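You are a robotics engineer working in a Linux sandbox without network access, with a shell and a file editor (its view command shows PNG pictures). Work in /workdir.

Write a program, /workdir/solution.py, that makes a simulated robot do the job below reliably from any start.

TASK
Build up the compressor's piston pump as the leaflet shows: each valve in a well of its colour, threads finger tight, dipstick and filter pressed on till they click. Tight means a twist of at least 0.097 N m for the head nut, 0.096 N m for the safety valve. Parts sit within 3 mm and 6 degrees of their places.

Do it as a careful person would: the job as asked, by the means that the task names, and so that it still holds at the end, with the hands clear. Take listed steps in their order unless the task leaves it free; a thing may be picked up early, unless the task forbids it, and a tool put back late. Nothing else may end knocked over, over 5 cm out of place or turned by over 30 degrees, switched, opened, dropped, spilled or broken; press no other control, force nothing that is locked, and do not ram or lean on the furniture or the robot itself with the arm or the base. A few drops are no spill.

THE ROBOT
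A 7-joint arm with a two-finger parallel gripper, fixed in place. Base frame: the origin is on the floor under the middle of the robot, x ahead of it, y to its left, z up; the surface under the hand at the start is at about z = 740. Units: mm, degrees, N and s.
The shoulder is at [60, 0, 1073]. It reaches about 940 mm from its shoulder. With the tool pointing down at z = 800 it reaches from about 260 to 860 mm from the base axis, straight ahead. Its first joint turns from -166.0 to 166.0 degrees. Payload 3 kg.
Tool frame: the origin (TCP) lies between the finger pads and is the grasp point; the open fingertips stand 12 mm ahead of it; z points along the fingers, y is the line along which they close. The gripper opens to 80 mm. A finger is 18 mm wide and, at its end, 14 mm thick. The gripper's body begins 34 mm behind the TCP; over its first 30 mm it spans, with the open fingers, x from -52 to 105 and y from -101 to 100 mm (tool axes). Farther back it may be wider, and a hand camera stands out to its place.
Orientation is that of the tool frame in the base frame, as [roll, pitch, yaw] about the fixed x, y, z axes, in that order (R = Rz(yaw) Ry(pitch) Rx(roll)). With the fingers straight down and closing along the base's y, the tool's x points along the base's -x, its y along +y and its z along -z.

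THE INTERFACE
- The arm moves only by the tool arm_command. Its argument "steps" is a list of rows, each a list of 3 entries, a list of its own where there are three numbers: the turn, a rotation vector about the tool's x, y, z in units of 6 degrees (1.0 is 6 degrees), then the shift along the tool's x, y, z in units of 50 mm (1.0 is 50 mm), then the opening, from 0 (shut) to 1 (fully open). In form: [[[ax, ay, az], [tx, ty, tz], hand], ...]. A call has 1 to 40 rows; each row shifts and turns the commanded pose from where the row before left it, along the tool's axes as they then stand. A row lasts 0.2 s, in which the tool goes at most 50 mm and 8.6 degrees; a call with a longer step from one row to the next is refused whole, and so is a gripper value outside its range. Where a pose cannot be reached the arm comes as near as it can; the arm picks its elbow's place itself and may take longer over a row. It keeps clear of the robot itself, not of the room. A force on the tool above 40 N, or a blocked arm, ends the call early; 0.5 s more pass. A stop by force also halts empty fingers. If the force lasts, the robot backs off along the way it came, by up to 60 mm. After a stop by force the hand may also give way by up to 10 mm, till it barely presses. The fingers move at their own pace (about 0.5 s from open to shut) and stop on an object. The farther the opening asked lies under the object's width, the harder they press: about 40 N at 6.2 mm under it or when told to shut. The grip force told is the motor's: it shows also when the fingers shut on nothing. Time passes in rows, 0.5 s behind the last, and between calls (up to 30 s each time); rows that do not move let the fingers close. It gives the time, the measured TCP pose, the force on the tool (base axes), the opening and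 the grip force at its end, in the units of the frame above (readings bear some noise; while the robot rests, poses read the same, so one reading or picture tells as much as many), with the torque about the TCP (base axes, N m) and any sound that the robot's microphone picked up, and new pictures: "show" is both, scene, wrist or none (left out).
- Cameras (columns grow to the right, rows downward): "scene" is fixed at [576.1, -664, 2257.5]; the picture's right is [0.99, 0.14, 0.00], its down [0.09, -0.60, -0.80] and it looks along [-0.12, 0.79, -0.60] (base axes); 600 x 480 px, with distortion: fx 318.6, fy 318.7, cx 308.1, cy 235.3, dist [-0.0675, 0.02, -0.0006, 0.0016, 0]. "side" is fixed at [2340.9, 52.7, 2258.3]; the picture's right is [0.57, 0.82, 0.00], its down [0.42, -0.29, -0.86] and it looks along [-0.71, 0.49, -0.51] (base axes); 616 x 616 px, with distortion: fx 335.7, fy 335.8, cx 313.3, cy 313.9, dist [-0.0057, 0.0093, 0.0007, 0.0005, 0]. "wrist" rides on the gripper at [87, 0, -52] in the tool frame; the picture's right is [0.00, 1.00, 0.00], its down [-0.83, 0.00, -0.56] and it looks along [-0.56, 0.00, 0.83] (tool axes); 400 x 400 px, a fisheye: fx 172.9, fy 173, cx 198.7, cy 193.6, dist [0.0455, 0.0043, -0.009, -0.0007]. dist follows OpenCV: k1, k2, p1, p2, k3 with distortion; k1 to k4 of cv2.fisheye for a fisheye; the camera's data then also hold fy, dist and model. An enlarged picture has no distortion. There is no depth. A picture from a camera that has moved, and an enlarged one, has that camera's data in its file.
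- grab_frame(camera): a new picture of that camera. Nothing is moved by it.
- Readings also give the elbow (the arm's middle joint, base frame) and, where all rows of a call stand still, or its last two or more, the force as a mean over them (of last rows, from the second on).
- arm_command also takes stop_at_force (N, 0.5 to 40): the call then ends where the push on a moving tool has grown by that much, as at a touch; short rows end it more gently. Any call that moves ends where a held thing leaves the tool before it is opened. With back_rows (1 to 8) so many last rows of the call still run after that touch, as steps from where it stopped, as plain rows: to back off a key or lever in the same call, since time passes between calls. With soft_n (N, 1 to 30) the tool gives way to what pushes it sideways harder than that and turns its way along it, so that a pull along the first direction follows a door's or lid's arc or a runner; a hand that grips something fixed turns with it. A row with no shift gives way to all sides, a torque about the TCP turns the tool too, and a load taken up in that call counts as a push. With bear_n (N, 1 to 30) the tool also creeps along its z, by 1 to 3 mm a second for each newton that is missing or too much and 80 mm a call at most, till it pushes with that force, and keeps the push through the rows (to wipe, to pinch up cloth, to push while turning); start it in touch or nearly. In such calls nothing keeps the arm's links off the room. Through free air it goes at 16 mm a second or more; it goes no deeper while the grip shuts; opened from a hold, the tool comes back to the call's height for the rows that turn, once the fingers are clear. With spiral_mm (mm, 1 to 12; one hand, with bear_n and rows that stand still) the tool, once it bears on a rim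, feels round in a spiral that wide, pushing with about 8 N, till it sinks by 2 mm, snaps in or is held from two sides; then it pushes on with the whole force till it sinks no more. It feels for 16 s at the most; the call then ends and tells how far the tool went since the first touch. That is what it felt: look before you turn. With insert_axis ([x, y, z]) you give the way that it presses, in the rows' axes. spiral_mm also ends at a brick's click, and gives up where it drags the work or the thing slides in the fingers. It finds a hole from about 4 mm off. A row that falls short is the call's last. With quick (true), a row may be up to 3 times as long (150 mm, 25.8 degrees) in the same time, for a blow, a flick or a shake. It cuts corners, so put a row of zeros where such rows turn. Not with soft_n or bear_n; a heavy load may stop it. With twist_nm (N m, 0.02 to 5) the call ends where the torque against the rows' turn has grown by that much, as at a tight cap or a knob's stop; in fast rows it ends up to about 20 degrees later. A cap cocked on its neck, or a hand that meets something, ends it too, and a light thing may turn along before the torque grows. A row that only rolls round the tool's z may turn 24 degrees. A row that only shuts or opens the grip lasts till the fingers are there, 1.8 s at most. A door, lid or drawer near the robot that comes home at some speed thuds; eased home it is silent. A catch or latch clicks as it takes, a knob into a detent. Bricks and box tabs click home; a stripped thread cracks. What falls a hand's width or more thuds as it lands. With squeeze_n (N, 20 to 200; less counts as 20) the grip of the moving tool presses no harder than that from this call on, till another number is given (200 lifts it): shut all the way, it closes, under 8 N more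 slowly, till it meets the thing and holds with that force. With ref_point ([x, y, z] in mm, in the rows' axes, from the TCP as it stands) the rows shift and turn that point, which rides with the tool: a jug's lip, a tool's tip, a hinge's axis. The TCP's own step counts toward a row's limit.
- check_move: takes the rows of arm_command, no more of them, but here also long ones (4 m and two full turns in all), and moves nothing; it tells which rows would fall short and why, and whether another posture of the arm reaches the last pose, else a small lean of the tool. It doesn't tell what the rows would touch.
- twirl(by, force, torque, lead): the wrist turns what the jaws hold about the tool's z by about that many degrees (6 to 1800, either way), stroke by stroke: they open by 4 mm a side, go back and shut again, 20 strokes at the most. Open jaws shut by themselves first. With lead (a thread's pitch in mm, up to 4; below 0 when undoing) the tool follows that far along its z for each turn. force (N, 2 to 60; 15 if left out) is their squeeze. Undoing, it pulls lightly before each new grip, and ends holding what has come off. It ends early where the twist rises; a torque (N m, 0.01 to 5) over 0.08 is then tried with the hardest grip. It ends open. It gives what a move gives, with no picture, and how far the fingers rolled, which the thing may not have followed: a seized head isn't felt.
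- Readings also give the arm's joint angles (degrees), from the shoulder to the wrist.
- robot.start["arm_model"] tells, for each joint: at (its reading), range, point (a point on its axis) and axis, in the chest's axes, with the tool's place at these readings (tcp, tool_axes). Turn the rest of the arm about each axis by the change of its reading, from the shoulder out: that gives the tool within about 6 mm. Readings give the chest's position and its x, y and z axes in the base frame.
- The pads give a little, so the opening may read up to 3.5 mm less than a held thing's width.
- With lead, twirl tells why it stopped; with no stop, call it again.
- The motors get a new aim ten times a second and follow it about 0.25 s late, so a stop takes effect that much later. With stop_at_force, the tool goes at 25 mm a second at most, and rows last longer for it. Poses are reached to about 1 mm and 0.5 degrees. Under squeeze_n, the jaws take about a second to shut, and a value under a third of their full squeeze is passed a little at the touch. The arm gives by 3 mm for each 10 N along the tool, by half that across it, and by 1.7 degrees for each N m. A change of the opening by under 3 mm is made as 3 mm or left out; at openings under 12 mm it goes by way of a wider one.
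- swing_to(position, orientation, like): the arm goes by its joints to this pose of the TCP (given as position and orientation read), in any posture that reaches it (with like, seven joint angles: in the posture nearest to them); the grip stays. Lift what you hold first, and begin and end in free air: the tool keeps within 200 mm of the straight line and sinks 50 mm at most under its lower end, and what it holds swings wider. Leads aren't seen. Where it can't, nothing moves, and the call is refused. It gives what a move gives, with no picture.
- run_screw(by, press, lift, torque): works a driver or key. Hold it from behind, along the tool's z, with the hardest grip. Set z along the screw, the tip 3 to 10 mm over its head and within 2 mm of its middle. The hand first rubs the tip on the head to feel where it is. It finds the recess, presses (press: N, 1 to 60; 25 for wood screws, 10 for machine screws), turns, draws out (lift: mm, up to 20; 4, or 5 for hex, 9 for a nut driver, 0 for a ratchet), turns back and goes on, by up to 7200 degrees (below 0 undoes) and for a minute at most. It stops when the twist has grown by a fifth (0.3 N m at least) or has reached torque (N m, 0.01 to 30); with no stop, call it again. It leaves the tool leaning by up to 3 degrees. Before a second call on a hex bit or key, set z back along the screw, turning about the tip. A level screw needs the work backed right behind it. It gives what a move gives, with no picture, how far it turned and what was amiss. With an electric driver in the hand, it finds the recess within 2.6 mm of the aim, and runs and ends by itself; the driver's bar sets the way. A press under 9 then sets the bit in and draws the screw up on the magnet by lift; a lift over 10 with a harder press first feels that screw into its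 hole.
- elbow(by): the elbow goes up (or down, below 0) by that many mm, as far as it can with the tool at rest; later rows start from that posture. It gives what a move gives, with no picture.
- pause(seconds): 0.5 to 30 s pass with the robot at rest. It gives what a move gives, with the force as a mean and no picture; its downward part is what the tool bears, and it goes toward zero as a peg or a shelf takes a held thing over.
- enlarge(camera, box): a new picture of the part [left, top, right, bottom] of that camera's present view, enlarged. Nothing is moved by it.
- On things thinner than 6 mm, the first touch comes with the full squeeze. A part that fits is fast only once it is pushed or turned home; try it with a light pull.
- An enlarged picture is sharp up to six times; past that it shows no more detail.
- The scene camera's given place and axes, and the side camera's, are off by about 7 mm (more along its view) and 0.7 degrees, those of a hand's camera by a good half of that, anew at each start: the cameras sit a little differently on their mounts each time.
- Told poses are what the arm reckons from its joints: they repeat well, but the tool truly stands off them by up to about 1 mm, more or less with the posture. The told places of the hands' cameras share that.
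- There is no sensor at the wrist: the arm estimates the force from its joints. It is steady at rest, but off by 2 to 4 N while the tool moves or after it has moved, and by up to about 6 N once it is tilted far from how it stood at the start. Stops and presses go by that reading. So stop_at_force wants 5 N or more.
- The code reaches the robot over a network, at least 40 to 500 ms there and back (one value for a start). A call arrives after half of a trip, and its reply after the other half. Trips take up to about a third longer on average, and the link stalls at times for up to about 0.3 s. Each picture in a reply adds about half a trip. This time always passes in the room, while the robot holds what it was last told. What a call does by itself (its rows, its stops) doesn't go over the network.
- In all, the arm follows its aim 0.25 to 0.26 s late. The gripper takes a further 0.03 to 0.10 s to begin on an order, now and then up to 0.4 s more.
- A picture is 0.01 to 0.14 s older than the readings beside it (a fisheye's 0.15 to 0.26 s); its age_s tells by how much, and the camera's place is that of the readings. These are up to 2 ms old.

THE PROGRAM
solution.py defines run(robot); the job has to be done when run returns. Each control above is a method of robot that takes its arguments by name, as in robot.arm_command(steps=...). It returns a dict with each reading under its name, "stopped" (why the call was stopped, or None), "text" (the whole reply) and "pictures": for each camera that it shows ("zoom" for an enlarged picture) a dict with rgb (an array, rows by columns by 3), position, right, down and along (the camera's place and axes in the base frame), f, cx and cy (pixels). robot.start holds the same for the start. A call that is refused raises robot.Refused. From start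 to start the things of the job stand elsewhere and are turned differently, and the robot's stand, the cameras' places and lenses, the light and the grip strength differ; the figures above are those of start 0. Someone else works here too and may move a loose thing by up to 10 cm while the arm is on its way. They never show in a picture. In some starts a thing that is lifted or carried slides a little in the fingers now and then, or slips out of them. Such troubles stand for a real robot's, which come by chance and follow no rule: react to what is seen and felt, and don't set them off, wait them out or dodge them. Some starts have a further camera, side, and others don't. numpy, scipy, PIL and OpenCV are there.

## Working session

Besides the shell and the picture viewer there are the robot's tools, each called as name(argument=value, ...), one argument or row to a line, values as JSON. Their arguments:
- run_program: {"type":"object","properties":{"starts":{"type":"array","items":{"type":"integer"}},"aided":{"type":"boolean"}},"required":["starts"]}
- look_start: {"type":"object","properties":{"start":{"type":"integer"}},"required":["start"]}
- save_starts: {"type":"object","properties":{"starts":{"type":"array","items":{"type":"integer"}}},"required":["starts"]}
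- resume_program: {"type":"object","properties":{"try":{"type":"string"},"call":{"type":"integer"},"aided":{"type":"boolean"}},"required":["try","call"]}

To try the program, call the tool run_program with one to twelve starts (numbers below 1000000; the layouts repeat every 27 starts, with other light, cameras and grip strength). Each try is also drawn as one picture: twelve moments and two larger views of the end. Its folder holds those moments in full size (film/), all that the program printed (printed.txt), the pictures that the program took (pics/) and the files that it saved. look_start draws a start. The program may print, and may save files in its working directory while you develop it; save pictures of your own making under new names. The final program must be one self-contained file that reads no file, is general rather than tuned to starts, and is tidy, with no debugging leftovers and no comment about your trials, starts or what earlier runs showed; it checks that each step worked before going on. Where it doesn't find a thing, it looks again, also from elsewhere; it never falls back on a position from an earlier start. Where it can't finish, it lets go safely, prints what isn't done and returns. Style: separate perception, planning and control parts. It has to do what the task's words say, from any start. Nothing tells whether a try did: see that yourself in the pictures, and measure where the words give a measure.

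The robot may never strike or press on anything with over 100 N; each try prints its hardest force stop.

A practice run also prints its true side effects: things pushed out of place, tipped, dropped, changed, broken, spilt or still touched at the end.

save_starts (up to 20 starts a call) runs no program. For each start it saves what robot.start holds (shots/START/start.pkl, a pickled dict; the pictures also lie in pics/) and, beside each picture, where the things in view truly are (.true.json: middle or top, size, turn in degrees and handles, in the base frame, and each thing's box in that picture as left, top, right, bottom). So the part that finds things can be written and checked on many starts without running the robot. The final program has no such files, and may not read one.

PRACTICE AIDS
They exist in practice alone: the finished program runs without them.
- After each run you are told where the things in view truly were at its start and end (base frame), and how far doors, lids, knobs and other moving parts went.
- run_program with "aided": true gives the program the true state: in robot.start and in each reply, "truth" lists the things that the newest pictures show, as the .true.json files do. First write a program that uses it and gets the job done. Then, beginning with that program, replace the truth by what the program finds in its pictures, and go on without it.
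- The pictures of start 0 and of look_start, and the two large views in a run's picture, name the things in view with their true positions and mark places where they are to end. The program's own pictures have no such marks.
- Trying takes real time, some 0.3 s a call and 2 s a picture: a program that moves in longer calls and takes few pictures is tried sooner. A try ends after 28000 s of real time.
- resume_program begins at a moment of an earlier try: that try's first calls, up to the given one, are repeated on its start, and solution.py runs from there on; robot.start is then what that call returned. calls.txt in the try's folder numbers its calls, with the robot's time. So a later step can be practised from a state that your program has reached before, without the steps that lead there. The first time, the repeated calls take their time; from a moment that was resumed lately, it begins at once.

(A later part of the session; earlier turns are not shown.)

run_program(
  starts=[9,10,11,12,13,14,15,16,17,18,19,20],
  aided=true,
)

```text
start 9: the program ran to its end; ended at 22 s after 17 calls; force stops 0; side effects: none; picture: runs/026_start9/film.png
truly, at the start (base frame, mm): copper gasket middle [28.0, 562.0, 755.0], turned -58.0 degrees; valve plate middle [309.0, 667.0, 745.0], turned 161.0 degrees; delivery valve middle [546.0, 121.0, 747.0], turned 167.0 degrees; delivery valve middle [410.0, 172.0, 747.0], turned -5.0 degrees; intake valve middle [484.0, 495.0, 747.0], turned 33.0 degrees; intake valve middle [315.0, 372.0, 747.0], turned -135.0 degrees; head gasket middle [109.0, 613.0, 755.0], turned -58.0 degrees; cylinder head middle [579.0, 35.0, 767.0], turned 27.0 degrees; pleated element middle [575.0, 352.0, 751.0], turned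 -44.0 degrees; head nut middle [194.0, 446.0, 745.0], turned -120.0 degrees; pump dipstick middle [234.0, 516.0, 753.0], turned -75.0 degrees; filter base middle [483.0, 584.0, 749.0], turned -125.0 degrees; filter cover middle [528.0, 410.0, 754.0], turned -4.0 degrees
truly, at the end (base frame, mm): copper gasket middle [28.0, 562.0, 755.0], turned -58.0 degrees; valve plate middle [309.0, 667.0, 745.0], turned 161.0 degrees; delivery valve middle [546.0, 121.0, 747.0], turned 167.0 degrees; delivery valve middle [410.0, 172.0, 747.0], turned -5.0 degrees; intake valve middle [315.0, 372.0, 747.0], turned -135.0 degrees; head gasket middle [109.0, 613.0, 755.0], turned -58.0 degrees; cylinder head middle [579.0, 35.0, 767.0], turned 27.0 degrees; pleated element middle [575.0, 352.0, 751.0], turned -44.0 degrees; head nut middle [430.0, 258.0, 745.0], turned 139.0 degrees; head nut middle [447.0, 336.0, 745.0], turned 115.0 degrees; head nut middle [194.0, 446.0, 745.0], turned -120.0 degrees; head nut middle [366.0, 281.0, 745.0], turned -5.0 degrees; pump dipstick middle [234.0, 516.0, 753.0], turned -75.0 degrees; safety valve middle [165.0, 749.0, 793.0], turned -44.0 degrees; filter base middle [483.0, 584.0, 749.0], turned -125.0 degrees; filter cover middle [528.0, 410.0, 754.0], turned -4.0 degrees
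3.1 [88.6 36.   2.3 63.  -1.5 95.   0.7] 3.8 [  9.  -10.4   1.  126.7   0.   77.7  -0.2] 0.88
cpu 0 s, 17 calls

start 10: the program ran to its end; ended at 20 s after 17 calls; force stops 0; side effects: none; picture: runs/026_start10/film.png
truly, at the start (base frame, mm): copper gasket middle [45.0, 535.0, 755.0], turned -52.0 degrees; valve plate middle [209.0, 713.0, 745.0], turned -20.0 degrees; delivery valve middle [252.0, 425.0, 747.0], turned 12.0 degrees; delivery valve middle [501.0, 166.0, 747.0], turned -165.0 degrees; intake valve middle [450.0, 97.0, 747.0], turned -143.0 degrees; intake valve middle [293.0, 391.0, 747.0], turned 115.0 degrees; head gasket middle [121.0, 594.0, 755.0], turned -52.0 degrees; cylinder head middle [434.0, 275.0, 767.0], turned -100.0 degrees; pleated element middle [680.0, 198.0, 751.0], turned 39.0 degrees; head nut middle [213.0, 530.0, 745.0], turned 63.0 degrees; pump dipstick middle [21.0, 735.0, 750.0], turned -69.0 degrees; safety valve middle [94.0, 823.0, 793.0], turned -59.0 degrees; filter base middle [518.0, 492.0, 749.0], turned -145.0 degrees; filter cover middle [651.0, 303.0, 754.0], turned 164.0 degrees
truly, at the end (base frame, mm): copper gasket middle [45.0, 535.0, 755.0], turned -52.0 degrees; valve plate middle [209.0, 713.0, 745.0], turned -20.0 degrees; delivery valve middle [252.0, 425.0, 747.0], turned 12.0 degrees; delivery valve middle [501.0, 166.0, 747.0], turned -165.0 degrees; intake valve middle [450.0, 97.0, 747.0], turned -143.0 degrees; intake valve middle [293.0, 391.0, 747.0], turned 115.0 degrees; head gasket middle [121.0, 594.0, 755.0], turned -52.0 degrees; cylinder head middle [434.0, 275.0, 767.0], turned -100.0 degrees; pleated element middle [680.0, 198.0, 751.0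], turned 39.0 degrees; head nut middle [206.0, 477.0, 745.0], turned 33.0 degrees; head nut middle [457.0, 148.0, 745.0], turned 67.0 degrees; head nut middle [213.0, 530.0, 745.0], turned 63.0 degrees; head nut middle [343.0, 657.0, 745.0], turned 30.0 degrees; pump dipstick middle [21.0, 735.0, 750.0], turned -69.0 degrees; safety valve middle [94.0, 823.0, 793.0], turned -59.0 degrees; filter base middle [518.0, 492.0, 749.0], turned -145.0 degrees
3.2 [88.8 36.1  1.9 62.8 -1.1 95.3  0.4] 3.7 [  9.9 -10.5   0.1 126.9  -0.1  77.4  -0.1] 0.93
cpu 0 s, 17 calls

start 11: the program ran to its end; ended at 18 s after 17 calls; force stops 0; side effects: none; picture: runs/026_start11/film.png
truly, at the start (base frame, mm): copper gasket middle [194.0, 460.0, 755.0], turned -32.0 degrees; valve plate middle [417.0, 637.0, 745.0], turned -172.0 degrees; delivery valve middle [393.0, 267.0, 747.0], turned -67.0 degrees; delivery valve middle [691.0, 197.0, 747.0], turned -4.0 degrees; intake valve middle [525.0, 175.0, 747.0], turned 17.0 degrees; intake valve middle [606.0, 296.0, 747.0], turned -147.0 degrees; head gasket middle [244.0, 542.0, 755.0], turned -32.0 degrees; cylinder head middle [780.0, 307.0, 767.0], turned 45.0 degrees; pleated element middle [586.0, 228.0, 751.0], turned -44.0 degrees; pump dipstick middle [279.0, 770.0, 750.0], turned -138.0 degrees; filter base middle [497.0, 257.0, 749.0], turned -126.0 degrees; filter cover middle [676.0, 97.0, 754.0], turned -71.0 degrees
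truly, at the end (base frame, mm): copper gasket middle [194.0, 460.0, 755.0], turned -32.0 degrees; valve plate middle [417.0, 637.0, 745.0], turned -172.0 degrees; delivery valve middle [393.0, 267.0, 747.0], turned -67.0 degrees; delivery valve middle [691.0, 197.0, 747.0], turned -4.0 degrees; intake valve middle [525.0, 175.0, 747.0], turned 17.0 degrees; intake valve middle [606.0, 296.0, 747.0], turned -147.0 degrees; head gasket middle [244.0, 542.0, 755.0], turned -32.0 degrees; cylinder head middle [780.0, 307.0, 767.0], turned 45.0 degrees; pleated element middle [586.0, 228.0, 751.0], turned -44.0 degrees; head nut middle [103.0, 537.0, 745.0], turned 20.0 degrees; head nut middle [522.0, 115.0, 745.0], turned 148.0 degrees; head nut middle [593.0, 130.0, 745.0], turned 164.0 degrees; head nut middle [725.0, 337.0, 745.0], turned -130.0 degrees; pump dipstick middle [279.0, 770.0, 750.0], turned -138.0 degrees; safety valve middle [128.0, 646.0, 793.0], turned -35.0 degrees; filter base middle [497.0, 257.0, 749.0], turned -126.0 degrees
3.1 [88.7 36.1  2.2 62.9 -1.2 95.   0.7] 2.9 [  9.4 -10.5   0.6 126.9   0.1  77.6  -0.1] 0.93
cpu 0 s, 17 calls

start 12: the program ran to its end; ended at 22 s after 17 calls; force stops 0; side effects: none; picture: runs/026_start12/film.png
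truly, at the start (base frame, mm): copper gasket middle [74.0, 530.0, 755.0], turned -32.0 degrees; valve plate middle [202.0, 686.0, 745.0], turned -37.0 degrees; delivery valve middle [229.0, 396.0, 747.0], turned 92.0 degrees; delivery valve middle [283.0, 463.0, 747.0], turned 178.0 degrees; intake valve middle [320.0, 280.0, 747.0], turned 43.0 degrees; intake valve middle [298.0, 342.0, 747.0], turned 17.0 degrees; head gasket middle [125.0, 611.0, 755.0], turned -32.0 degrees; cylinder head middle [637.0, 366.0, 767.0], turned 79.0 degrees; pleated element middle [518.0, 382.0, 751.0], turned -53.0 degrees; head nut middle [306.0, 745.0, 745.0], turned -151.0 degrees; head nut middle [417.0, 282.0, 745.0], turned -114.0 degrees; head nut middle [473.0, 250.0, 745.0], turned -9.0 degrees; head nut middle [535.0, 219.0, 745.0], turned -38.0 degrees; pump dipstick middle [181.0, 459.0, 750.0], turned -122.0 degrees; safety valve middle [62.0, 719.0, 793.0], turned -51.0 degrees; filter base middle [534.0, 473.0, 749.0], turned 3.0 degrees
truly, at the end (base frame, mm): copper gasket middle [74.0, 530.0, 755.0], turned -32.0 degrees; valve plate middle [202.0, 686.0, 745.0], turned -37.0 degrees; delivery valve middle [229.0, 396.0, 747.0], turned 92.0 degrees; delivery valve middle [283.0, 463.0, 747.0], turned 178.0 degrees; intake valve middle [320.0, 280.0, 747.0], turned 43.0 degrees; intake valve middle [298.0, 342.0, 747.0], turned 17.0 degrees; head gasket middle [125.0, 611.0, 755.0], turned -32.0 degrees; cylinder head middle [637.0, 366.0, 767.0], turned 79.0 degrees; pleated element middle [518.0, 382.0, 751.0], turned -53.0 degrees; head nut middle [306.0, 745.0, 745.0], turned -151.0 degrees; head nut middle [417.0, 282.0, 745.0], turned -114.0 degrees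; head nut middle [473.0, 250.0, 745.0], turned -9.0 degrees; head nut middle [535.0, 219.0, 745.0], turned -38.0 degrees; pump dipstick middle [181.0, 459.0, 750.0], turned -122.0 degrees; safety valve middle [62.0, 719.0, 793.0], turned -51.0 degrees; filter base middle [534.0, 473.0, 749.0], turned 3.0 degrees
2.8 [88.6 36.2  2.2 62.7 -1.1 95.2  0.6] 3.9 [  9.4 -10.4   0.6 126.8   0.1  77.7   0.2] 0.96
cpu 0 s, 17 calls

start 13: the program ran to its end; ended at 23 s after 17 calls; force stops 0; side effects: none; picture: runs/026_start13/film.png
truly, at the start (base frame, mm): copper gasket middle [171.0, 641.0, 755.0], turned -30.0 degrees; valve plate middle [392.0, 738.0, 745.0], turned -29.0 degrees; delivery valve middle [630.0, 222.0, 747.0], turned -4.0 degrees; intake valve middle [330.0, 321.0, 747.0], turned -132.0 degrees; head gasket middle [219.0, 725.0, 755.0], turned -30.0 degrees; cylinder head middle [521.0, 374.0, 767.0], turned -139.0 degrees; pleated element middle [577.0, 623.0, 751.0], turned 130.0 degrees; head nut middle [150.0, 792.0, 745.0], turned 67.0 degrees; pump dipstick middle [333.0, 488.0, 750.0], turned -82.0 degrees; safety valve middle [2.0, 715.0, 793.0], turned -43.0 degrees; filter base middle [693.0, 431.0, 749.0], turned 88.0 degrees; filter cover middle [551.0, 273.0, 754.0], turned -144.0 degrees
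truly, at the end (base frame, mm): copper gasket middle [171.0, 641.0, 755.0], turned -30.0 degrees; valve plate middle [392.0, 738.0, 745.0], turned -29.0 degrees; delivery valve middle [597.0, 451.0, 747.0], turned 110.0 degrees; delivery valve middle [630.0, 222.0, 747.0], turned -4.0 degrees; intake valve middle [330.0, 321.0, 747.0], turned -132.0 degrees; intake valve middle [613.0, 308.0, 747.0], turned -71.0 degrees; head gasket middle [219.0, 725.0, 755.0], turned -30.0 degrees; cylinder head middle [521.0, 374.0, 767.0], turned -139.0 degrees; pleated element middle [577.0, 623.0, 751.0], turned 130.0 degrees; head nut middle [150.0, 792.0, 745.0], turned 67.0 degrees; head nut middle [408.0, 446.0, 745.0], turned 75.0 degrees; head nut middle [268.0, 541.0, 745.0], turned -59.0 degrees; pump dipstick middle [333.0, 488.0, 750.0], turned -82.0 degrees; filter base middle [693.0, 431.0, 749.0], turned 88.0 degrees; filter cover middle [551.0, 273.0, 754.0], turned -144.0 degrees; gasket rest middle [195.0, 683.0, 747.0], turned -30.0 degrees
3.3 [88.7 36.3  2.1 62.5 -1.3 95.4  0.8] 4.0 [  9.  -10.2   1.  126.5   0.   78.   -0.2] 0.69
cpu 0 s, 17 calls

start 14: the program ran to its end; ended at 20 s after 17 calls; force stops 0; side effects: none; picture: runs/026_start14/film.png
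truly, at the start (base frame, mm): copper gasket middle [311.0, 494.0, 755.0], turned -97.0 degrees; valve plate middle [552.0, 720.0, 745.0], turned 10.0 degrees; delivery valve middle [298.0, -22.0, 747.0], turned -120.0 degrees; delivery valve middle [633.0, -120.0, 747.0], turned 165.0 degrees; intake valve middle [289.0, 54.0, 747.0], turned -126.0 degrees; intake valve middle [553.0, -267.0, 747.0], turned 7.0 degrees; head gasket middle [407.0, 482.0, 755.0], turned -97.0 degrees; cylinder head middle [344.0, 211.0, 767.0], turned -27.0 degrees; pleated element middle [381.0, -177.0, 751.0], turned -35.0 degrees; head nut middle [597.0, 481.0, 745.0], turned -169.0 degrees; head nut middle [384.0, 380.0, 745.0], turned 14.0 degrees; pump dipstick middle [335.0, 661.0, 750.0], turned 157.0 degrees; safety valve middle [506.0, 621.0, 793.0], turned -79.0 degrees; filter base middle [666.0, 205.0, 749.0], turned 178.0 degrees; filter cover middle [565.0, -99.0, 754.0], turned -83.0 degrees
truly, at the end (base frame, mm): copper gasket middle [311.0, 494.0, 755.0], turned -97.0 degrees; valve plate middle [552.0, 720.0, 745.0], turned 10.0 degrees; delivery valve middle [298.0, -22.0, 747.0], turned -120.0 degrees; delivery valve middle [633.0, -120.0, 747.0], turned 165.0 degrees; intake valve middle [289.0, 54.0, 747.0], turned -126.0 degrees; intake valve middle [553.0, -267.0, 747.0], turned 7.0 degrees; head gasket middle [407.0, 482.0, 755.0], turned -97.0 degrees; cylinder head middle [344.0, 211.0, 767.0], turned -27.0 degrees; pleated element middle [381.0, -177.0, 751.0], turned -35.0 degrees; head nut middle [597.0, 481.0, 745.0], turned -169.0 degrees; head nut middle [505.0, -41.0, 745.0], turned 89.0 degrees; head nut middle [581.0, 60.0, 745.0],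 turned 122.0 degrees; head nut middle [384.0, 380.0, 745.0], turned 14.0 degrees; pump dipstick middle [335.0, 661.0, 750.0], turned 157.0 degrees; safety valve middle [506.0, 621.0, 793.0], turned -79.0 degrees; filter base middle [666.0, 205.0, 749.0], turned 178.0 degrees
3.3 [88.5 36.1  2.4 62.7 -1.3 95.2  0.7] 3.6 [  9.3 -10.3   0.6 126.7   0.2  77.7  -0.2] 0.82
cpu 0 s, 17 calls

start 15: the program ran to its end; ended at 23 s after 17 calls; force stops 0; side effects: none; picture: runs/026_start15/film.png
truly, at the start (base frame, mm): copper gasket middle [186.0, 415.0, 755.0], turned -22.0 degrees; valve plate middle [492.0, 524.0, 745.0], turned -71.0 degrees; head gasket middle [222.0, 504.0, 755.0], turned -22.0 degrees; cylinder head middle [772.0, 245.0, 767.0], turned -151.0 degrees; pleated element middle [317.0, 292.0, 751.0], turned 52.0 degrees; pump dipstick middle [131.0, 630.0, 750.0], turned 147.0 degrees; safety valve middle [358.0, 571.0, 793.0], turned -9.0 degrees; filter base middle [621.0, 222.0, 749.0], turned 52.0 degrees; filter cover middle [631.0, 116.0, 754.0], turned 140.0 degrees; gasket rest middle [204.0, 460.0, 747.0], turned -22.0 degrees
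truly, at the end (base frame, mm): copper gasket middle [186.0, 415.0, 755.0], turned -22.0 degrees; valve plate middle [492.0, 524.0, 745.0], turned -71.0 degrees; delivery valve middle [382.0, 195.0, 747.0], turned -9.0 degrees; delivery valve middle [474.0, 172.0, 747.0], turned -174.0 degrees; intake valve middle [713.0, 78.0, 747.0], turned -82.0 degrees; intake valve middle [561.0, 133.0, 747.0], turned 78.0 degrees; head gasket middle [222.0, 504.0, 755.0], turned -22.0 degrees; cylinder head middle [772.0, 245.0, 767.0], turned -151.0 degrees; pleated element middle [317.0, 292.0, 751.0], turned 52.0 degrees; head nut middle [464.0, 108.0, 745.0], turned -39.0 degrees; head nut middle [577.0, -3.0, 745.0], turned 114.0 degrees; head nut middle [337.0, 410.0, 745.0], turned 1.0 degrees; pump dipstick middle [131.0, 630.0, 750.0], turned 147.0 degrees; safety valve middle [358.0, 571.0, 793.0], turned -9.0 degrees; filter base middle [621.0, 222.0, 749.0], turned 52.0 degrees; filter cover middle [631.0, 116.0, 754.0], turned 140.0 degrees
3.1 [87.3 36.4  4.2 62.4 -2.2 95.5  1.2] 4.0 [  8.6 -10.4   1.3 126.8   0.1  77.6  -0.1] 0.98
cpu 0 s, 17 calls

start 16: the program ran to its end; ended at 23 s after 17 calls; force stops 0; side effects: none; picture: runs/026_start16/film.png
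truly, at the start (base frame, mm): copper gasket middle [344.0, 407.0, 755.0], turned -44.0 degrees; valve plate middle [509.0, 543.0, 745.0], turned -51.0 degrees; delivery valve middle [631.0, 1.0, 747.0], turned 147.0 degrees; delivery valve middle [529.0, 233.0, 747.0], turned 44.0 degrees; intake valve middle [866.0, 33.0, 747.0], turned -70.0 degrees; intake valve middle [716.0, 84.0, 747.0], turned -30.0 degrees; head gasket middle [411.0, 476.0, 755.0], turned -44.0 degrees; cylinder head middle [853.0, 206.0, 767.0], turned -48.0 degrees; pleated element middle [743.0, 341.0, 751.0], turned -31.0 degrees; head nut middle [182.0, 500.0, 745.0], turned -108.0 degrees; head nut middle [772.0, 302.0, 745.0], turned 33.0 degrees; head nut middle [612.0, 156.0, 745.0], turned 32.0 degrees; head nut middle [511.0, 101.0, 745.0], turned 61.0 degrees; pump dipstick middle [166.0, 576.0, 750.0], turned 130.0 degrees; safety valve middle [323.0, 613.0, 793.0], turned -70.0 degrees; filter base middle [640.0, 106.0, 749.0], turned -142.0 degrees
truly, at the end (base frame, mm): copper gasket middle [344.0, 407.0, 755.0], turned -44.0 degrees; valve plate middle [509.0, 543.0, 745.0], turned -51.0 degrees; delivery valve middle [631.0, 1.0, 747.0], turned 147.0 degrees; delivery valve middle [529.0, 233.0, 747.0], turned 44.0 degrees; intake valve middle [866.0, 33.0, 747.0], turned -70.0 degrees; intake valve middle [716.0, 84.0, 747.0], turned -30.0 degrees; head gasket middle [411.0, 476.0, 755.0], turned -44.0 degrees; cylinder head middle [853.0, 206.0, 767.0], turned -48.0 degrees; pleated element middle [743.0, 341.0, 751.0], turned -31.0 degrees; head nut middle [182.0, 500.0, 745.0], turned -108.0 degrees; head nut middle [772.0, 302.0, 745.0], turned 33.0 degrees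; head nut middle [612.0, 156.0, 745.0], turned 32.0 degrees; head nut middle [511.0, 101.0, 745.0], turned 61.0 degrees; pump dipstick middle [166.0, 576.0, 750.0], turned 130.0 degrees; safety valve middle [323.0, 613.0, 793.0], turned -70.0 degrees; filter base middle [640.0, 106.0, 749.0], turned -142.0 degrees
2.7 [88.8 36.3  2.  62.4 -1.1 95.4  0.7] 3.9 [  9.2 -10.4   0.8 126.8   0.   77.6  -0.2] 0.93
cpu 0 s, 17 calls

start 17: the program ran to its end; ended at 20 s after 17 calls; force stops 0; side effects: none; picture: runs/026_start17/film.png
truly, at the start (base frame, mm): copper gasket middle [182.0, 532.0, 755.0], turned -52.0 degrees; valve plate middle [374.0, 618.0, 745.0], turned -54.0 degrees; delivery valve middle [411.0, 255.0, 747.0], turned 161.0 degrees; delivery valve middle [801.0, 252.0, 747.0], turned 174.0 degrees; intake valve middle [461.0, 295.0, 747.0], turned 63.0 degrees; intake valve middle [430.0, 195.0, 747.0], turned 177.0 degrees; head gasket middle [258.0, 590.0, 755.0], turned -52.0 degrees; cylinder head middle [670.0, 318.0, 767.0], turned -87.0 degrees; pleated element middle [576.0, 554.0, 751.0], turned 96.0 degrees; head nut middle [327.0, 330.0, 745.0], turned 99.0 degrees; head nut middle [327.0, 436.0, 745.0], turned -155.0 degrees; head nut middle [556.0, 477.0, 745.0], turned 135.0 degrees; pump dipstick middle [254.0, 393.0, 750.0], turned -175.0 degrees; safety valve middle [211.0, 729.0, 793.0], turned -60.0 degrees; filter base middle [493.0, 219.0, 749.0], turned -136.0 degrees; filter cover middle [686.0, 100.0, 754.0], turned -142.0 degrees
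truly, at the end (base frame, mm): copper gasket middle [182.0, 532.0, 755.0], turned -52.0 degrees; valve plate middle [374.0, 618.0, 745.0], turned -54.0 degrees; delivery valve middle [411.0, 255.0, 747.0], turned 161.0 degrees; delivery valve middle [801.0, 252.0, 747.0], turned 174.0 degrees; intake valve middle [461.0, 295.0, 747.0], turned 63.0 degrees; intake valve middle [430.0, 195.0, 747.0], turned 177.0 degrees; head gasket middle [258.0, 590.0, 755.0], turned -52.0 degrees; cylinder head middle [670.0, 318.0, 767.0], turned -87.0 degrees; pleated element middle [576.0, 554.0, 751.0], turned 96.0 degrees; head nut middle [327.0, 330.0, 745.0], turned 99.0 degrees; head nut middle [327.0, 436.0, 745.0], turned -155.0 degrees; head nut middle [556.0, 477.0, 745.0], turned 135.0 degrees; head nut middle [688.0, 183.0, 745.0], turned 3.0 degrees; pump dipstick middle [254.0, 393.0, 750.0], turned -175.0 degrees; safety valve middle [211.0, 729.0, 793.0], turned -60.0 degrees; filter base middle [493.0, 219.0, 749.0], turned -136.0 degrees
3.1 [88.8 36.3  2.  62.5 -1.3 95.5  0.6] 3.5 [  9.8 -10.3   0.1 126.6   0.2  77.8   0. ] 0.95
cpu 0 s, 17 calls

start 18: the program ran to its end; ended at 20 s after 17 calls; force stops 0; side effects: none; picture: runs/026_start18/film.png
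truly, at the start (base frame, mm): copper gasket middle [161.0, 472.0, 755.0], turned -23.0 degrees; valve plate middle [303.0, 675.0, 745.0], turned -106.0 degrees; delivery valve middle [305.0, 321.0, 747.0], turned -81.0 degrees; delivery valve middle [649.0, 140.0, 747.0], turned -170.0 degrees; intake valve middle [496.0, 290.0, 747.0], turned -127.0 degrees; intake valve middle [490.0, 159.0, 747.0], turned -107.0 degrees; head gasket middle [198.0, 561.0, 755.0], turned -23.0 degrees; cylinder head middle [657.0, 264.0, 767.0], turned 159.0 degrees; pleated element middle [317.0, 381.0, 751.0], turned -55.0 degrees; head nut middle [454.0, 112.0, 745.0], turned -19.0 degrees; head nut middle [556.0, 428.0, 745.0], turned 114.0 degrees; head nut middle [237.0, 341.0, 745.0], turned 60.0 degrees; head nut middle [550.0, 477.0, 745.0], turned -173.0 degrees; pump dipstick middle [393.0, 568.0, 750.0], turned -112.0 degrees; safety valve middle [120.0, 714.0, 793.0], turned -60.0 degrees; filter base middle [552.0, 229.0, 749.0], turned -50.0 degrees
truly, at the end (base frame, mm): copper gasket middle [161.0, 472.0, 755.0], turned -23.0 degrees; valve plate middle [303.0, 675.0, 745.0], turned -106.0 degrees; delivery valve middle [305.0, 321.0, 747.0], turned -81.0 degrees; delivery valve middle [649.0, 140.0, 747.0], turned -170.0 degrees; intake valve middle [496.0, 290.0, 747.0], turned -127.0 degrees; intake valve middle [490.0, 159.0, 747.0], turned -107.0 degrees; head gasket middle [198.0, 561.0, 755.0], turned -23.0 degrees; cylinder head middle [657.0, 264.0, 767.0], turned 159.0 degrees; pleated element middle [317.0, 381.0, 751.0], turned -55.0 degrees; head nut middle [454.0, 112.0, 745.0], turned -19.0 degrees; head nut middle [237.0, 341.0, 745.0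], turned 60.0 degrees; pump dipstick middle [393.0, 568.0, 750.0], turned -112.0 degrees; safety valve middle [120.0, 714.0, 793.0], turned -60.0 degrees; filter base middle [552.0, 229.0, 749.0], turned -50.0 degrees; filter cover middle [731.0, 69.0, 754.0], turned 103.0 degrees; gasket rest middle [179.0, 517.0, 747.0], turned -23.0 degrees
3.5 [88.5 35.9  2.6 63.2 -1.5 94.9  0.7] 3.5 [  8.2 -10.5   1.7 126.9   0.3  77.5   0. ] 0.94
cpu 0 s, 17 calls

start 19: the program ran to its end; ended at 20 s after 17 calls; force stops 0; side effects: none; picture: runs/026_start19/film.png
truly, at the start (base frame, mm): copper gasket middle [232.0, 411.0, 755.0], turned -77.0 degrees; valve plate middle [429.0, 554.0, 745.0], turned 26.0 degrees; delivery valve middle [656.0, 364.0, 747.0], turned -144.0 degrees; delivery valve middle [413.0, 260.0, 747.0], turned 171.0 degrees; intake valve middle [811.0, -85.0, 747.0], turned 148.0 degrees; intake valve middle [739.0, 95.0, 747.0], turned -8.0 degrees; head gasket middle [326.0, 431.0, 755.0], turned -77.0 degrees; cylinder head middle [836.0, 162.0, 767.0], turned 144.0 degrees; pleated element middle [426.0, 126.0, 751.0], turned 143.0 degrees; head nut middle [694.0, 313.0, 745.0], turned -11.0 degrees; head nut middle [397.0, 306.0, 745.0], turned 179.0 degrees; head nut middle [621.0, 433.0, 745.0], turned -174.0 degrees; pump dipstick middle [447.0, 360.0, 750.0], turned 50.0 degrees; safety valve middle [323.0, 598.0, 793.0], turned -50.0 degrees; filter base middle [754.0, -152.0, 749.0], turned 62.0 degrees; filter cover middle [673.0, -6.0, 754.0], turned -50.0 degrees
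truly, at the end (base frame, mm): copper gasket middle [232.0, 411.0, 755.0], turned -77.0 degrees; valve plate middle [429.0, 554.0, 745.0], turned 26.0 degrees; delivery valve middle [656.0, 364.0, 747.0], turned -144.0 degrees; delivery valve middle [413.0, 260.0, 747.0], turned 171.0 degrees; intake valve middle [811.0, -85.0, 747.0], turned 148.0 degrees; intake valve middle [739.0, 95.0, 747.0], turned -8.0 degrees; head gasket middle [326.0, 431.0, 755.0], turned -77.0 degrees; cylinder head middle [836.0, 162.0, 767.0], turned 144.0 degrees; pleated element middle [426.0, 126.0, 751.0], turned 143.0 degrees; head nut middle [545.0, 144.0, 745.0], turned -52.0 degrees; head nut middle [694.0, 313.0, 745.0], turned -11.0 degrees; head nut middle [397.0, 306.0, 745.0], turned 179.0 degrees; head nut middle [621.0, 433.0, 745.0], turned -174.0 degrees; pump dipstick middle [447.0, 360.0, 750.0], turned 50.0 degrees; safety valve middle [323.0, 598.0, 793.0], turned -50.0 degrees; filter base middle [754.0, -152.0, 749.0], turned 62.0 degrees
3.5 [88.5 35.9  2.4 63.1 -1.2 95.   0.7] 3.6 [  9.8 -10.6   0.2 127.   -0.1  77.3   0. ] 0.97
cpu 0 s, 17 calls

start 20: the program ran to its end; ended at 20 s after 17 calls; force stops 0; side effects: none; picture: runs/026_start20/film.png
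truly, at the start (base frame, mm): copper gasket middle [63.0, 574.0, 755.0], turned -49.0 degrees; valve plate middle [352.0, 658.0, 745.0], turned 145.0 degrees; delivery valve middle [251.0, 386.0, 747.0], turned 107.0 degrees; delivery valve middle [483.0, 572.0, 747.0], turned -151.0 degrees; intake valve middle [576.0, 66.0, 747.0], turned 123.0 degrees; intake valve middle [640.0, 381.0, 747.0], turned -53.0 degrees; head gasket middle [135.0, 637.0, 755.0], turned -49.0 degrees; cylinder head middle [602.0, 282.0, 767.0], turned 138.0 degrees; pleated element middle [466.0, 273.0, 751.0], turned 33.0 degrees; head nut middle [435.0, 352.0, 745.0], turned -59.0 degrees; head nut middle [198.0, 452.0, 745.0], turned 117.0 degrees; head nut middle [243.0, 439.0, 745.0], turned 56.0 degrees; head nut middle [330.0, 256.0, 745.0], turned -5.0 degrees; pump dipstick middle [-74.0, 762.0, 750.0], turned 169.0 degrees; safety valve middle [16.0, 764.0, 793.0], turned -31.0 degrees; filter base middle [280.0, 320.0, 749.0], turned -83.0 degrees
truly, at the end (base frame, mm): copper gasket middle [63.0, 574.0, 755.0], turned -49.0 degrees; valve plate middle [352.0, 658.0, 745.0], turned 145.0 degrees; delivery valve middle [251.0, 386.0, 747.0], turned 107.0 degrees; delivery valve middle [483.0, 572.0, 747.0], turned -151.0 degrees; intake valve middle [576.0, 66.0, 747.0], turned 123.0 degrees; intake valve middle [640.0, 381.0, 747.0], turned -53.0 degrees; head gasket middle [135.0, 637.0, 755.0], turned -49.0 degrees; cylinder head middle [602.0, 282.0, 767.0], turned 138.0 degrees; pleated element middle [466.0, 273.0, 751.0], turned 33.0 degrees; head nut middle [435.0, 352.0, 745.0], turned -59.0 degrees; head nut middle [198.0, 452.0, 745.0], turned 117.0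 degrees; head nut middle [243.0, 439.0, 745.0], turned 56.0 degrees; head nut middle [330.0, 256.0, 745.0], turned -5.0 degrees; pump dipstick middle [-74.0, 762.0, 750.0], turned 169.0 degrees; safety valve middle [16.0, 764.0, 793.0], turned -31.0 degrees; filter base middle [280.0, 320.0, 749.0], turned -83.0 degrees
2.7 [88.9 36.   1.7 62.9 -0.9 95.   0.4] 3.6 [  8.5 -10.4   1.4 126.7   0.2  77.7   0.1] 0.94
cpu 0 s, 17 calls
```

```bash
cd /workdir && wc -l src/*.py dev/*.py && cat src/a_geometry.py src/b_shapes.py src/c_models.py
```

```text
    92 src/a_geometry.py
   125 src/b_shapes.py
    85 src/c_models.py
   211 src/d_perception.py
    82 src/e_planning.py
   136 src/f_control.py
    68 dev/base0.py
    14 dev/e1.py
    25 dev/e2.py
    21 dev/e3.py
    38 dev/e4.py
    19 dev/e5.py
    56 dev/fit0.py
    62 dev/lib.py
    21 dev/m1.py
    14 dev/m2.py
    26 dev/m3.py
     8 dev/m4.py
    19 dev/mkstate.py
    13 dev/mont.py
    10 dev/s1.py
     1 dev/state.py
    14 dev/t1.py
    29 dev/t2.py
    38 dev/t3.py
    22 dev/t4.py
    13 dev/t5.py
    32 dev/tools.py
     5 dev/v.py
    35 dev/wrapper.py
    76 dev/x0.py
    16 dev/x1.py
    20 dev/x10.py
    42 dev/x11.py
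    33 dev/x12.py
    35 dev/x2.py
    17 dev/x3.py
    17 dev/x4.py
    14 dev/x5.py
    20 dev/x6.py
    20 dev/x7.py
    14 dev/x8.py
    16 dev/x9.py
    29 dev/xr.py
  1703 total
"""Builds up the compressor's piston pump as its leaflet shows.

The file has five parts: geometry, the models of the parts, perception, planning, control and
the job itself. Lengths are in mm, angles in degrees and forces in N.
"""
from dataclasses import dataclass, field

import cv2
import numpy as np
from scipy.spatial.transform import Rotation

# ======================================================================================
# Geometry
# ======================================================================================

X, Y, Z = np.eye(3)


def turn(vector):
    """The rotation matrix of a rotation vector in degrees."""
    return Rotation.from_rotvec(vector, degrees=True).as_matrix()


def turn_vector(matrix):
    return Rotation.from_matrix(matrix).as_rotvec(degrees=True)


def unit(vector):
    return vector / np.maximum(np.linalg.norm(vector, axis=-1, keepdims=True), 1e-9)


def heading(angle):
    """The level unit vector at this angle from the base's x."""
    return np.array([np.cos(np.radians(angle)), np.sin(np.radians(angle)), 0.0])


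def bearing(vector):
    return np.degrees(np.arctan2(vector[1], vector[0]))


def wrap(angle, period=360.0):
    return (angle + period / 2) % period - period / 2


def swing(start, end):
    """The shortest rotation vector that takes one unit vector to another."""
    normal = np.cross(start, end)
    return unit(normal) * np.degrees(np.arctan2(np.linalg.norm(normal), start @ end))


def fingers_down(azimuth):
    """The tool's axes with the fingers straight down and the hand camera facing that way."""
    return turn(azimuth * Z) @ np.diag([-1.0, 1.0, -1.0])


class Pose:
    """A rigid placement. With @ it places another pose, or points."""

    def __init__(self, position=(0, 0, 0), axes=None):
        self.p = np.array(position, float)
        self.R = np.eye(3) if axes is None else np.array(axes, float)

    @classmethod
    def level(cls, position, yaw):
        return cls(position, turn(yaw * Z))

    def __matmul__(self, other):
        if isinstance(other, Pose):
            return Pose(self.R @ other.p + self.p, self.R @ other.R)
        return np.asarray(other, float) @ self.R.T + self.p

    def inverse(self):
        return Pose(-self.R.T @ self.p, self.R.T)

    def shifted(self, offset):
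        """This pose moved along the axes that it is given in."""
        return Pose(self.p + offset, self.R)

    def nudged(self, step):
        """This pose moved along its own axes (step[:3]) and turned about them (step[3:])."""
        return self @ Pose(step[:3], turn(step[3:]))

    def angle_to(self, other):
        return np.linalg.norm(turn_vector(self.R.T @ other.R))

    @property
    def yaw(self):
        return bearing(self.R[:, 0])

    @property
    def tilt(self):
        return np.degrees(np.arccos(np.clip(self.R[2, 2], -1, 1)))


# ======================================================================================
# Shapes: the room that things take and the edges that they show
# ======================================================================================

BRIGHT, DARK, EITHER = 1, -1, 0  # how the inside of an edge looks against its outside


class Solid:
    """A box, or the upright cylinder that fills it."""

    def __init__(self, low, high, is_round=False):
        low, high = np.minimum(low, high).astype(float), np.maximum(low, high).astype(float)
        self.middle, self.half, self.is_round = (low + high) / 2, (high - low) / 2, is_round

    def hides(self, points, eye):
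        """Tells for each point whether this solid stands between it and the eye."""
        half = np.maximum(self.half - 0.35, 0.05)
        start, ray = points - self.middle, eye - points
        ray = np.where(np.abs(ray) < 1e-9, 1e-9, ray)
        one, other = (-half - start) / ray, (half - start) / ray
        enter, leave = np.minimum(one, other).max(1), np.maximum(one, other).min(1)
        if self.is_round:
            square = (ray[:, :2] ** 2).sum(1)
            nearest = -(ray[:, :2] * start[:, :2]).sum(1) / square
            miss = ((start[:, :2] + nearest[:, None] * ray[:, :2]) ** 2).sum(1)
            chord = np.sqrt(np.maximum(half[0] ** 2 - miss, 0) / square)
            enter, leave = np.maximum(enter, nearest - chord), np.minimum(leave, nearest + chord)
        return np.maximum(enter, 0) < np.minimum(leave, 1)

    def distance(self, points):
        """How far each point lies outside (above 0) or inside (below 0)."""
        offset = points - self.middle
        gap = np.abs(offset) - self.half
        if self.is_round:
            gap = np.c_[np.hypot(offset[:, 0], offset[:, 1]) - self.half[0], gap[:, 2]]
        return np.linalg.norm(np.maximum(gap, 0), axis=1) + np.minimum(gap.max(1), 0)

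    def skin(self, spacing):
        """Points all over the surface."""
        counts = np.ceil(2 * self.half / spacing).astype(int) + 1
        points = np.stack(np.meshgrid(*[np.linspace(-1, 1, n) for n in counts]), -1).reshape(-1, 3)
        points = points[np.abs(points).max(1) == 1]
        if self.is_round:
            points[:, :2] = unit(points[:, :2]) * np.abs(points[:, :2]).max(1, keepdims=True)
        return self.middle + points * self.half


def block(length, width, bottom, top, x=0.0, y=0.0):
    return Solid((x - length / 2, y - width / 2, bottom), (x + length / 2, y + width / 2, top))


def post(radius, bottom, top, x=0.0, y=0.0):
    return Solid((x - radius, y - radius, bottom), (x + radius, y + radius, top), is_round=True)


def segment(start, end, look=EITHER, spacing=2.0):
    """Samples of a straight edge: rows of point, direction and look. Its inside is to the left."""
    start, end = np.array(start, float), np.array(end, float)
    count = max(3, int(np.linalg.norm(end - start) / spacing))
    along = (np.arange(count)[:, None] + 0.5) / count
    return np.c_[start + along * (end - start), np.tile([*unit(end - start), look], (count, 1))]


def ring(radius, z, look=EITHER, x=0.0, y=0.0):
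    """Samples of a level circle."""
    angles = np.linspace(0, 2 * np.pi, int(16 + 2.5 * radius), endpoint=False)
    cos, sin, one = np.cos(angles), np.sin(angles), np.ones_like(angles)
    return np.c_[x + radius * cos, y + radius * sin, z * one, -sin, cos, 0 * one, look * one]


def polygon(corners, z, look=EITHER, cut=0.0, spacing=2.0):
    """Samples of a level polygon's sides, less a cut at each corner."""
    corners = np.c_[corners, np.full(len(corners), z)]
    return np.vstack([segment(a + cut * unit(b - a), b - cut * unit(b - a), look, spacing)
                      for a, b in zip(corners, np.roll(corners, -1, 0))])


def rectangle(length, width, z, look=EITHER, cut=0.5, x=0.0, y=0.0):
    corners = np.array([(1, 1), (-1, 1), (-1, -1), (1, -1)]) * (length / 2, width / 2) + (x, y)
    return polygon(corners, z, look, cut, spacing=2.5)


def hexagon(across_flats, z, look=EITHER):
    corners = [heading(a)[:2] * across_flats / np.sqrt(3) for a in range(0, 360, 60)]
    return polygon(corners, z, look, cut=0.6, spacing=0.8)


class Shape:
    """Solids, the edges on them, and the posts among them whose flanks show as edges too."""

    def __init__(self, solids, edges=(), flanks=()):
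        self.solids, self.flanks = list(solids), list(flanks)
        self.edges = np.vstack([np.zeros((0, 7)), *edges])

    def edges_from(self, eye):
        edges = [self.edges]
        for flank in self.flanks:
            toward = (eye - flank.middle) * (1, 1, 0)
            angle = np.degrees(np.arccos(min(1.0, flank.half[0] / np.linalg.norm(toward))))
            for side in (1, -1):
                middle = flank.middle + flank.half[0] * heading(bearing(toward) + side * angle)
                reach = side * (flank.half[2] - 0.5) * Z
                edges.append(segment(middle - reach, middle + reach, spacing=1.0))
        return np.vstack(edges)

    def skin(self, spacing):
        return np.vstack([solid.skin(spacing) for solid in self.solids])


@dataclass(eq=False)
class Body:
    """A shape at a place."""
    shape: Shape
    pose: Pose

    def hides(self, points, eye):
        local = self.pose.inverse()
        points, eye = local @ points, local @ eye
        return np.any([solid.hides(points, eye) for solid in self.shape.solids], axis=0)

    def distance(self, points):
        points = self.pose.inverse() @ points
        return np.min([solid.distance(points) for solid in self.shape.solids], axis=0)


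# ======================================================================================
# Models: the hand, the pump and its parts
# ======================================================================================

FINGERTIP = 12.0  # how far the fingertips stand ahead of the TCP
FULL_OPENING = 80.0



def hand_shape(opening):
    """The hand in the tool's frame. Its edges are those of the dark pads on the light fingers."""
    solids = [Solid((-21, -101, -34), (21, 101, -64)), Solid((-32, -103, -64), (32, 103, -112)),
              Solid((-52, -17, -43), (-21, 17, -88)), post(48, -230, -112)]
    edges = []
    for side in (1, -1):
        def across(y):
            return side * (opening / 2 + y)
        solids += [Solid((-9, across(0), -6), (9, across(14), FINGERTIP)),
                   Solid((-10, across(8.5), -15), (10, across(20), -6)),
                   Solid((-10.5, across(12), -34), (10.5, across(26), -15))]
        for start, end, look in (((8.75, across(9.37), -5), (8.75, across(9.37), 9), DARK),
                                 ((-6.7, across(8.2), -6), (5.7, across(8.2), -6), DARK),
                                 ((8.75, across(8.4), -6), (8.75, across(2), -6), EITHER),
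                                 ((-8.8, across(1), -6), (-8.8, across(7.4), -6), EITHER),
                                 ((8.75, across(13), 9.05), (8.75, across(1), 9.05), EITHER)):
            edges.append(segment(*(start, end)[::side], look, spacing=0.8))
    return Shape(solids, edges)


CAMERA_SOLIDS = [Solid((74, -15, -46), (114, 15, -86)), Solid((28, -15, -68), (90, 15, -104))]

# The pump's frame: the origin is the middle of the deck, x points at the dipstick's hole.
# A part's frame has the pump's axes when it is fitted, and its origin in its underside.
DECK_HEIGHT = 112.0
STUDS = [(56.0, -19.0), (-51.0, 19.0), (-56.0, -19.0), (51.0, 19.0)]
STUD_TOP = 48.8
OIL_HOLE = (97.3, 0.0, -56.7)
WELLS = [(x, y) for y in (12.5, -12.5) for x in (20.0, -20.0)]
BOSS, SPIGOT = 24.0, -17.0


def slab(height, edges, solids=()):
    """One of the layers that go over the four studs."""
    holes = [ring(4.3, height, DARK, x, y) for x, y in STUDS]
    return Shape([block(132, 56, 0, height), *solids],
                 [rectangle(132.2, 56.3, height, cut=9), *holes, *edges])


def turned(posts, edges, solids=()):
    """A part made of posts, given as radius, bottom and top, one upon the other."""
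    posts = [post(*sizes) for sizes in posts]
    return Shape([*posts, *solids], edges, flanks=posts)


PUMP = Shape(
    [block(132, 56, -6, -0.7), block(136, 62, -45, -6), block(164, 76, -105.5, -45),
     block(246, 126, -DECK_HEIGHT, -105.5), block(36, 44, -105.5, OIL_HOLE[2], x=94.5),
     block(40, 76, -105.5, -30, x=-102),
     *[post(4, 0, STUD_TOP - 1.3, x, y) for x, y in STUDS]],
    [rectangle(132.2, 56.3, -0.7, cut=10), ring(5.9, OIL_HOLE[2], DARK, x=OIL_HOLE[0]),
     *[ring(17.9, -0.7, DARK, x) for x in (-20, 20)],
     *[ring(2.7, STUD_TOP, EITHER, x, y) for x, y in STUDS]])
COPPER_GASKET = slab(1.5, [ring(17.7, 1.5, EITHER, x) for x in (-20, 20)])
HEAD_GASKET = slab(1.5, [rectangle(67.5, 22.3, 1.5, EITHER, 2, y=y) for y in (-12.7, 12.7)])
VALVE_PLATE = slab(10, [*[ring(11, 10, DARK, x, y) for x, y in WELLS],
                        *[rectangle(9.8, 11.8, 10, EITHER, 1, 1.9 * x, y) for x, y in WELLS]])
HEAD = slab(26, [ring(9.8, 39.2, EITHER, BOSS), ring(5.15, 39.2, DARK, BOSS),
                 ring(4.25, 54.2, DARK, SPIGOT), ring(5.7, 54.2, EITHER, SPIGOT)],
            [post(10, 26, 39.2, BOSS), post(12, 26, 39.2, SPIGOT), post(7, 39.2, 53.5, SPIGOT)])
VALVE = turned([(10, 0, 5.8), (8.5, 5.8, 13.5)],
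               [ring(10, 0), ring(10, 5.8), ring(8.5, 5.8), ring(8.5, 13.5), ring(2.65, 15.05)])
NUT = Shape([post(6.5, 0, 10)], [hexagon(12.7, 0), hexagon(12.15, 10), ring(4.3, 10, DARK)])
SAFETY_VALVE = turned([(6.45, 22, 37.8), (3.4, 37.8, 43.5)],
                      [hexagon(17, 10), hexagon(17, 21.8), ring(6.45, 37.8), ring(3.3, 44)],
                      [post(5, 0, 10), post(8.5, 10, 21.8)])
DIPSTICK = turned([(1.85, -35, -11), (5.15, -7.5, 0), (10, 0, 4.1), (7, 4.1, 38)],
                  [ring(1, -35.8), ring(3, -10.8), ring(10, 0), ring(10, 4.1), ring(7, 38), ring(5.1, 40)])
FILTER_BASE = Shape([post(25, 0, 4.3), post(21.9, 4.3, 10.7), post(9, 4.3, 18)],
                    [ring(25, 0), ring(25, 4.3), ring(21.9, 10.7), ring(20, 10.7, DARK),
                     ring(9, 18, BRIGHT), ring(7.2, 18, DARK)])
ELEMENT = Shape([post(18, 0, 22)], [ring(18, 0), ring(18, 22, BRIGHT), ring(10.65, 22, DARK)])
COVER = turned([(24.9, 0, 28)],
               [ring(24.8, 0), ring(25, 28), ring(16, 28.3, BRIGHT), ring(11.8, 28.3, DARK)])
```

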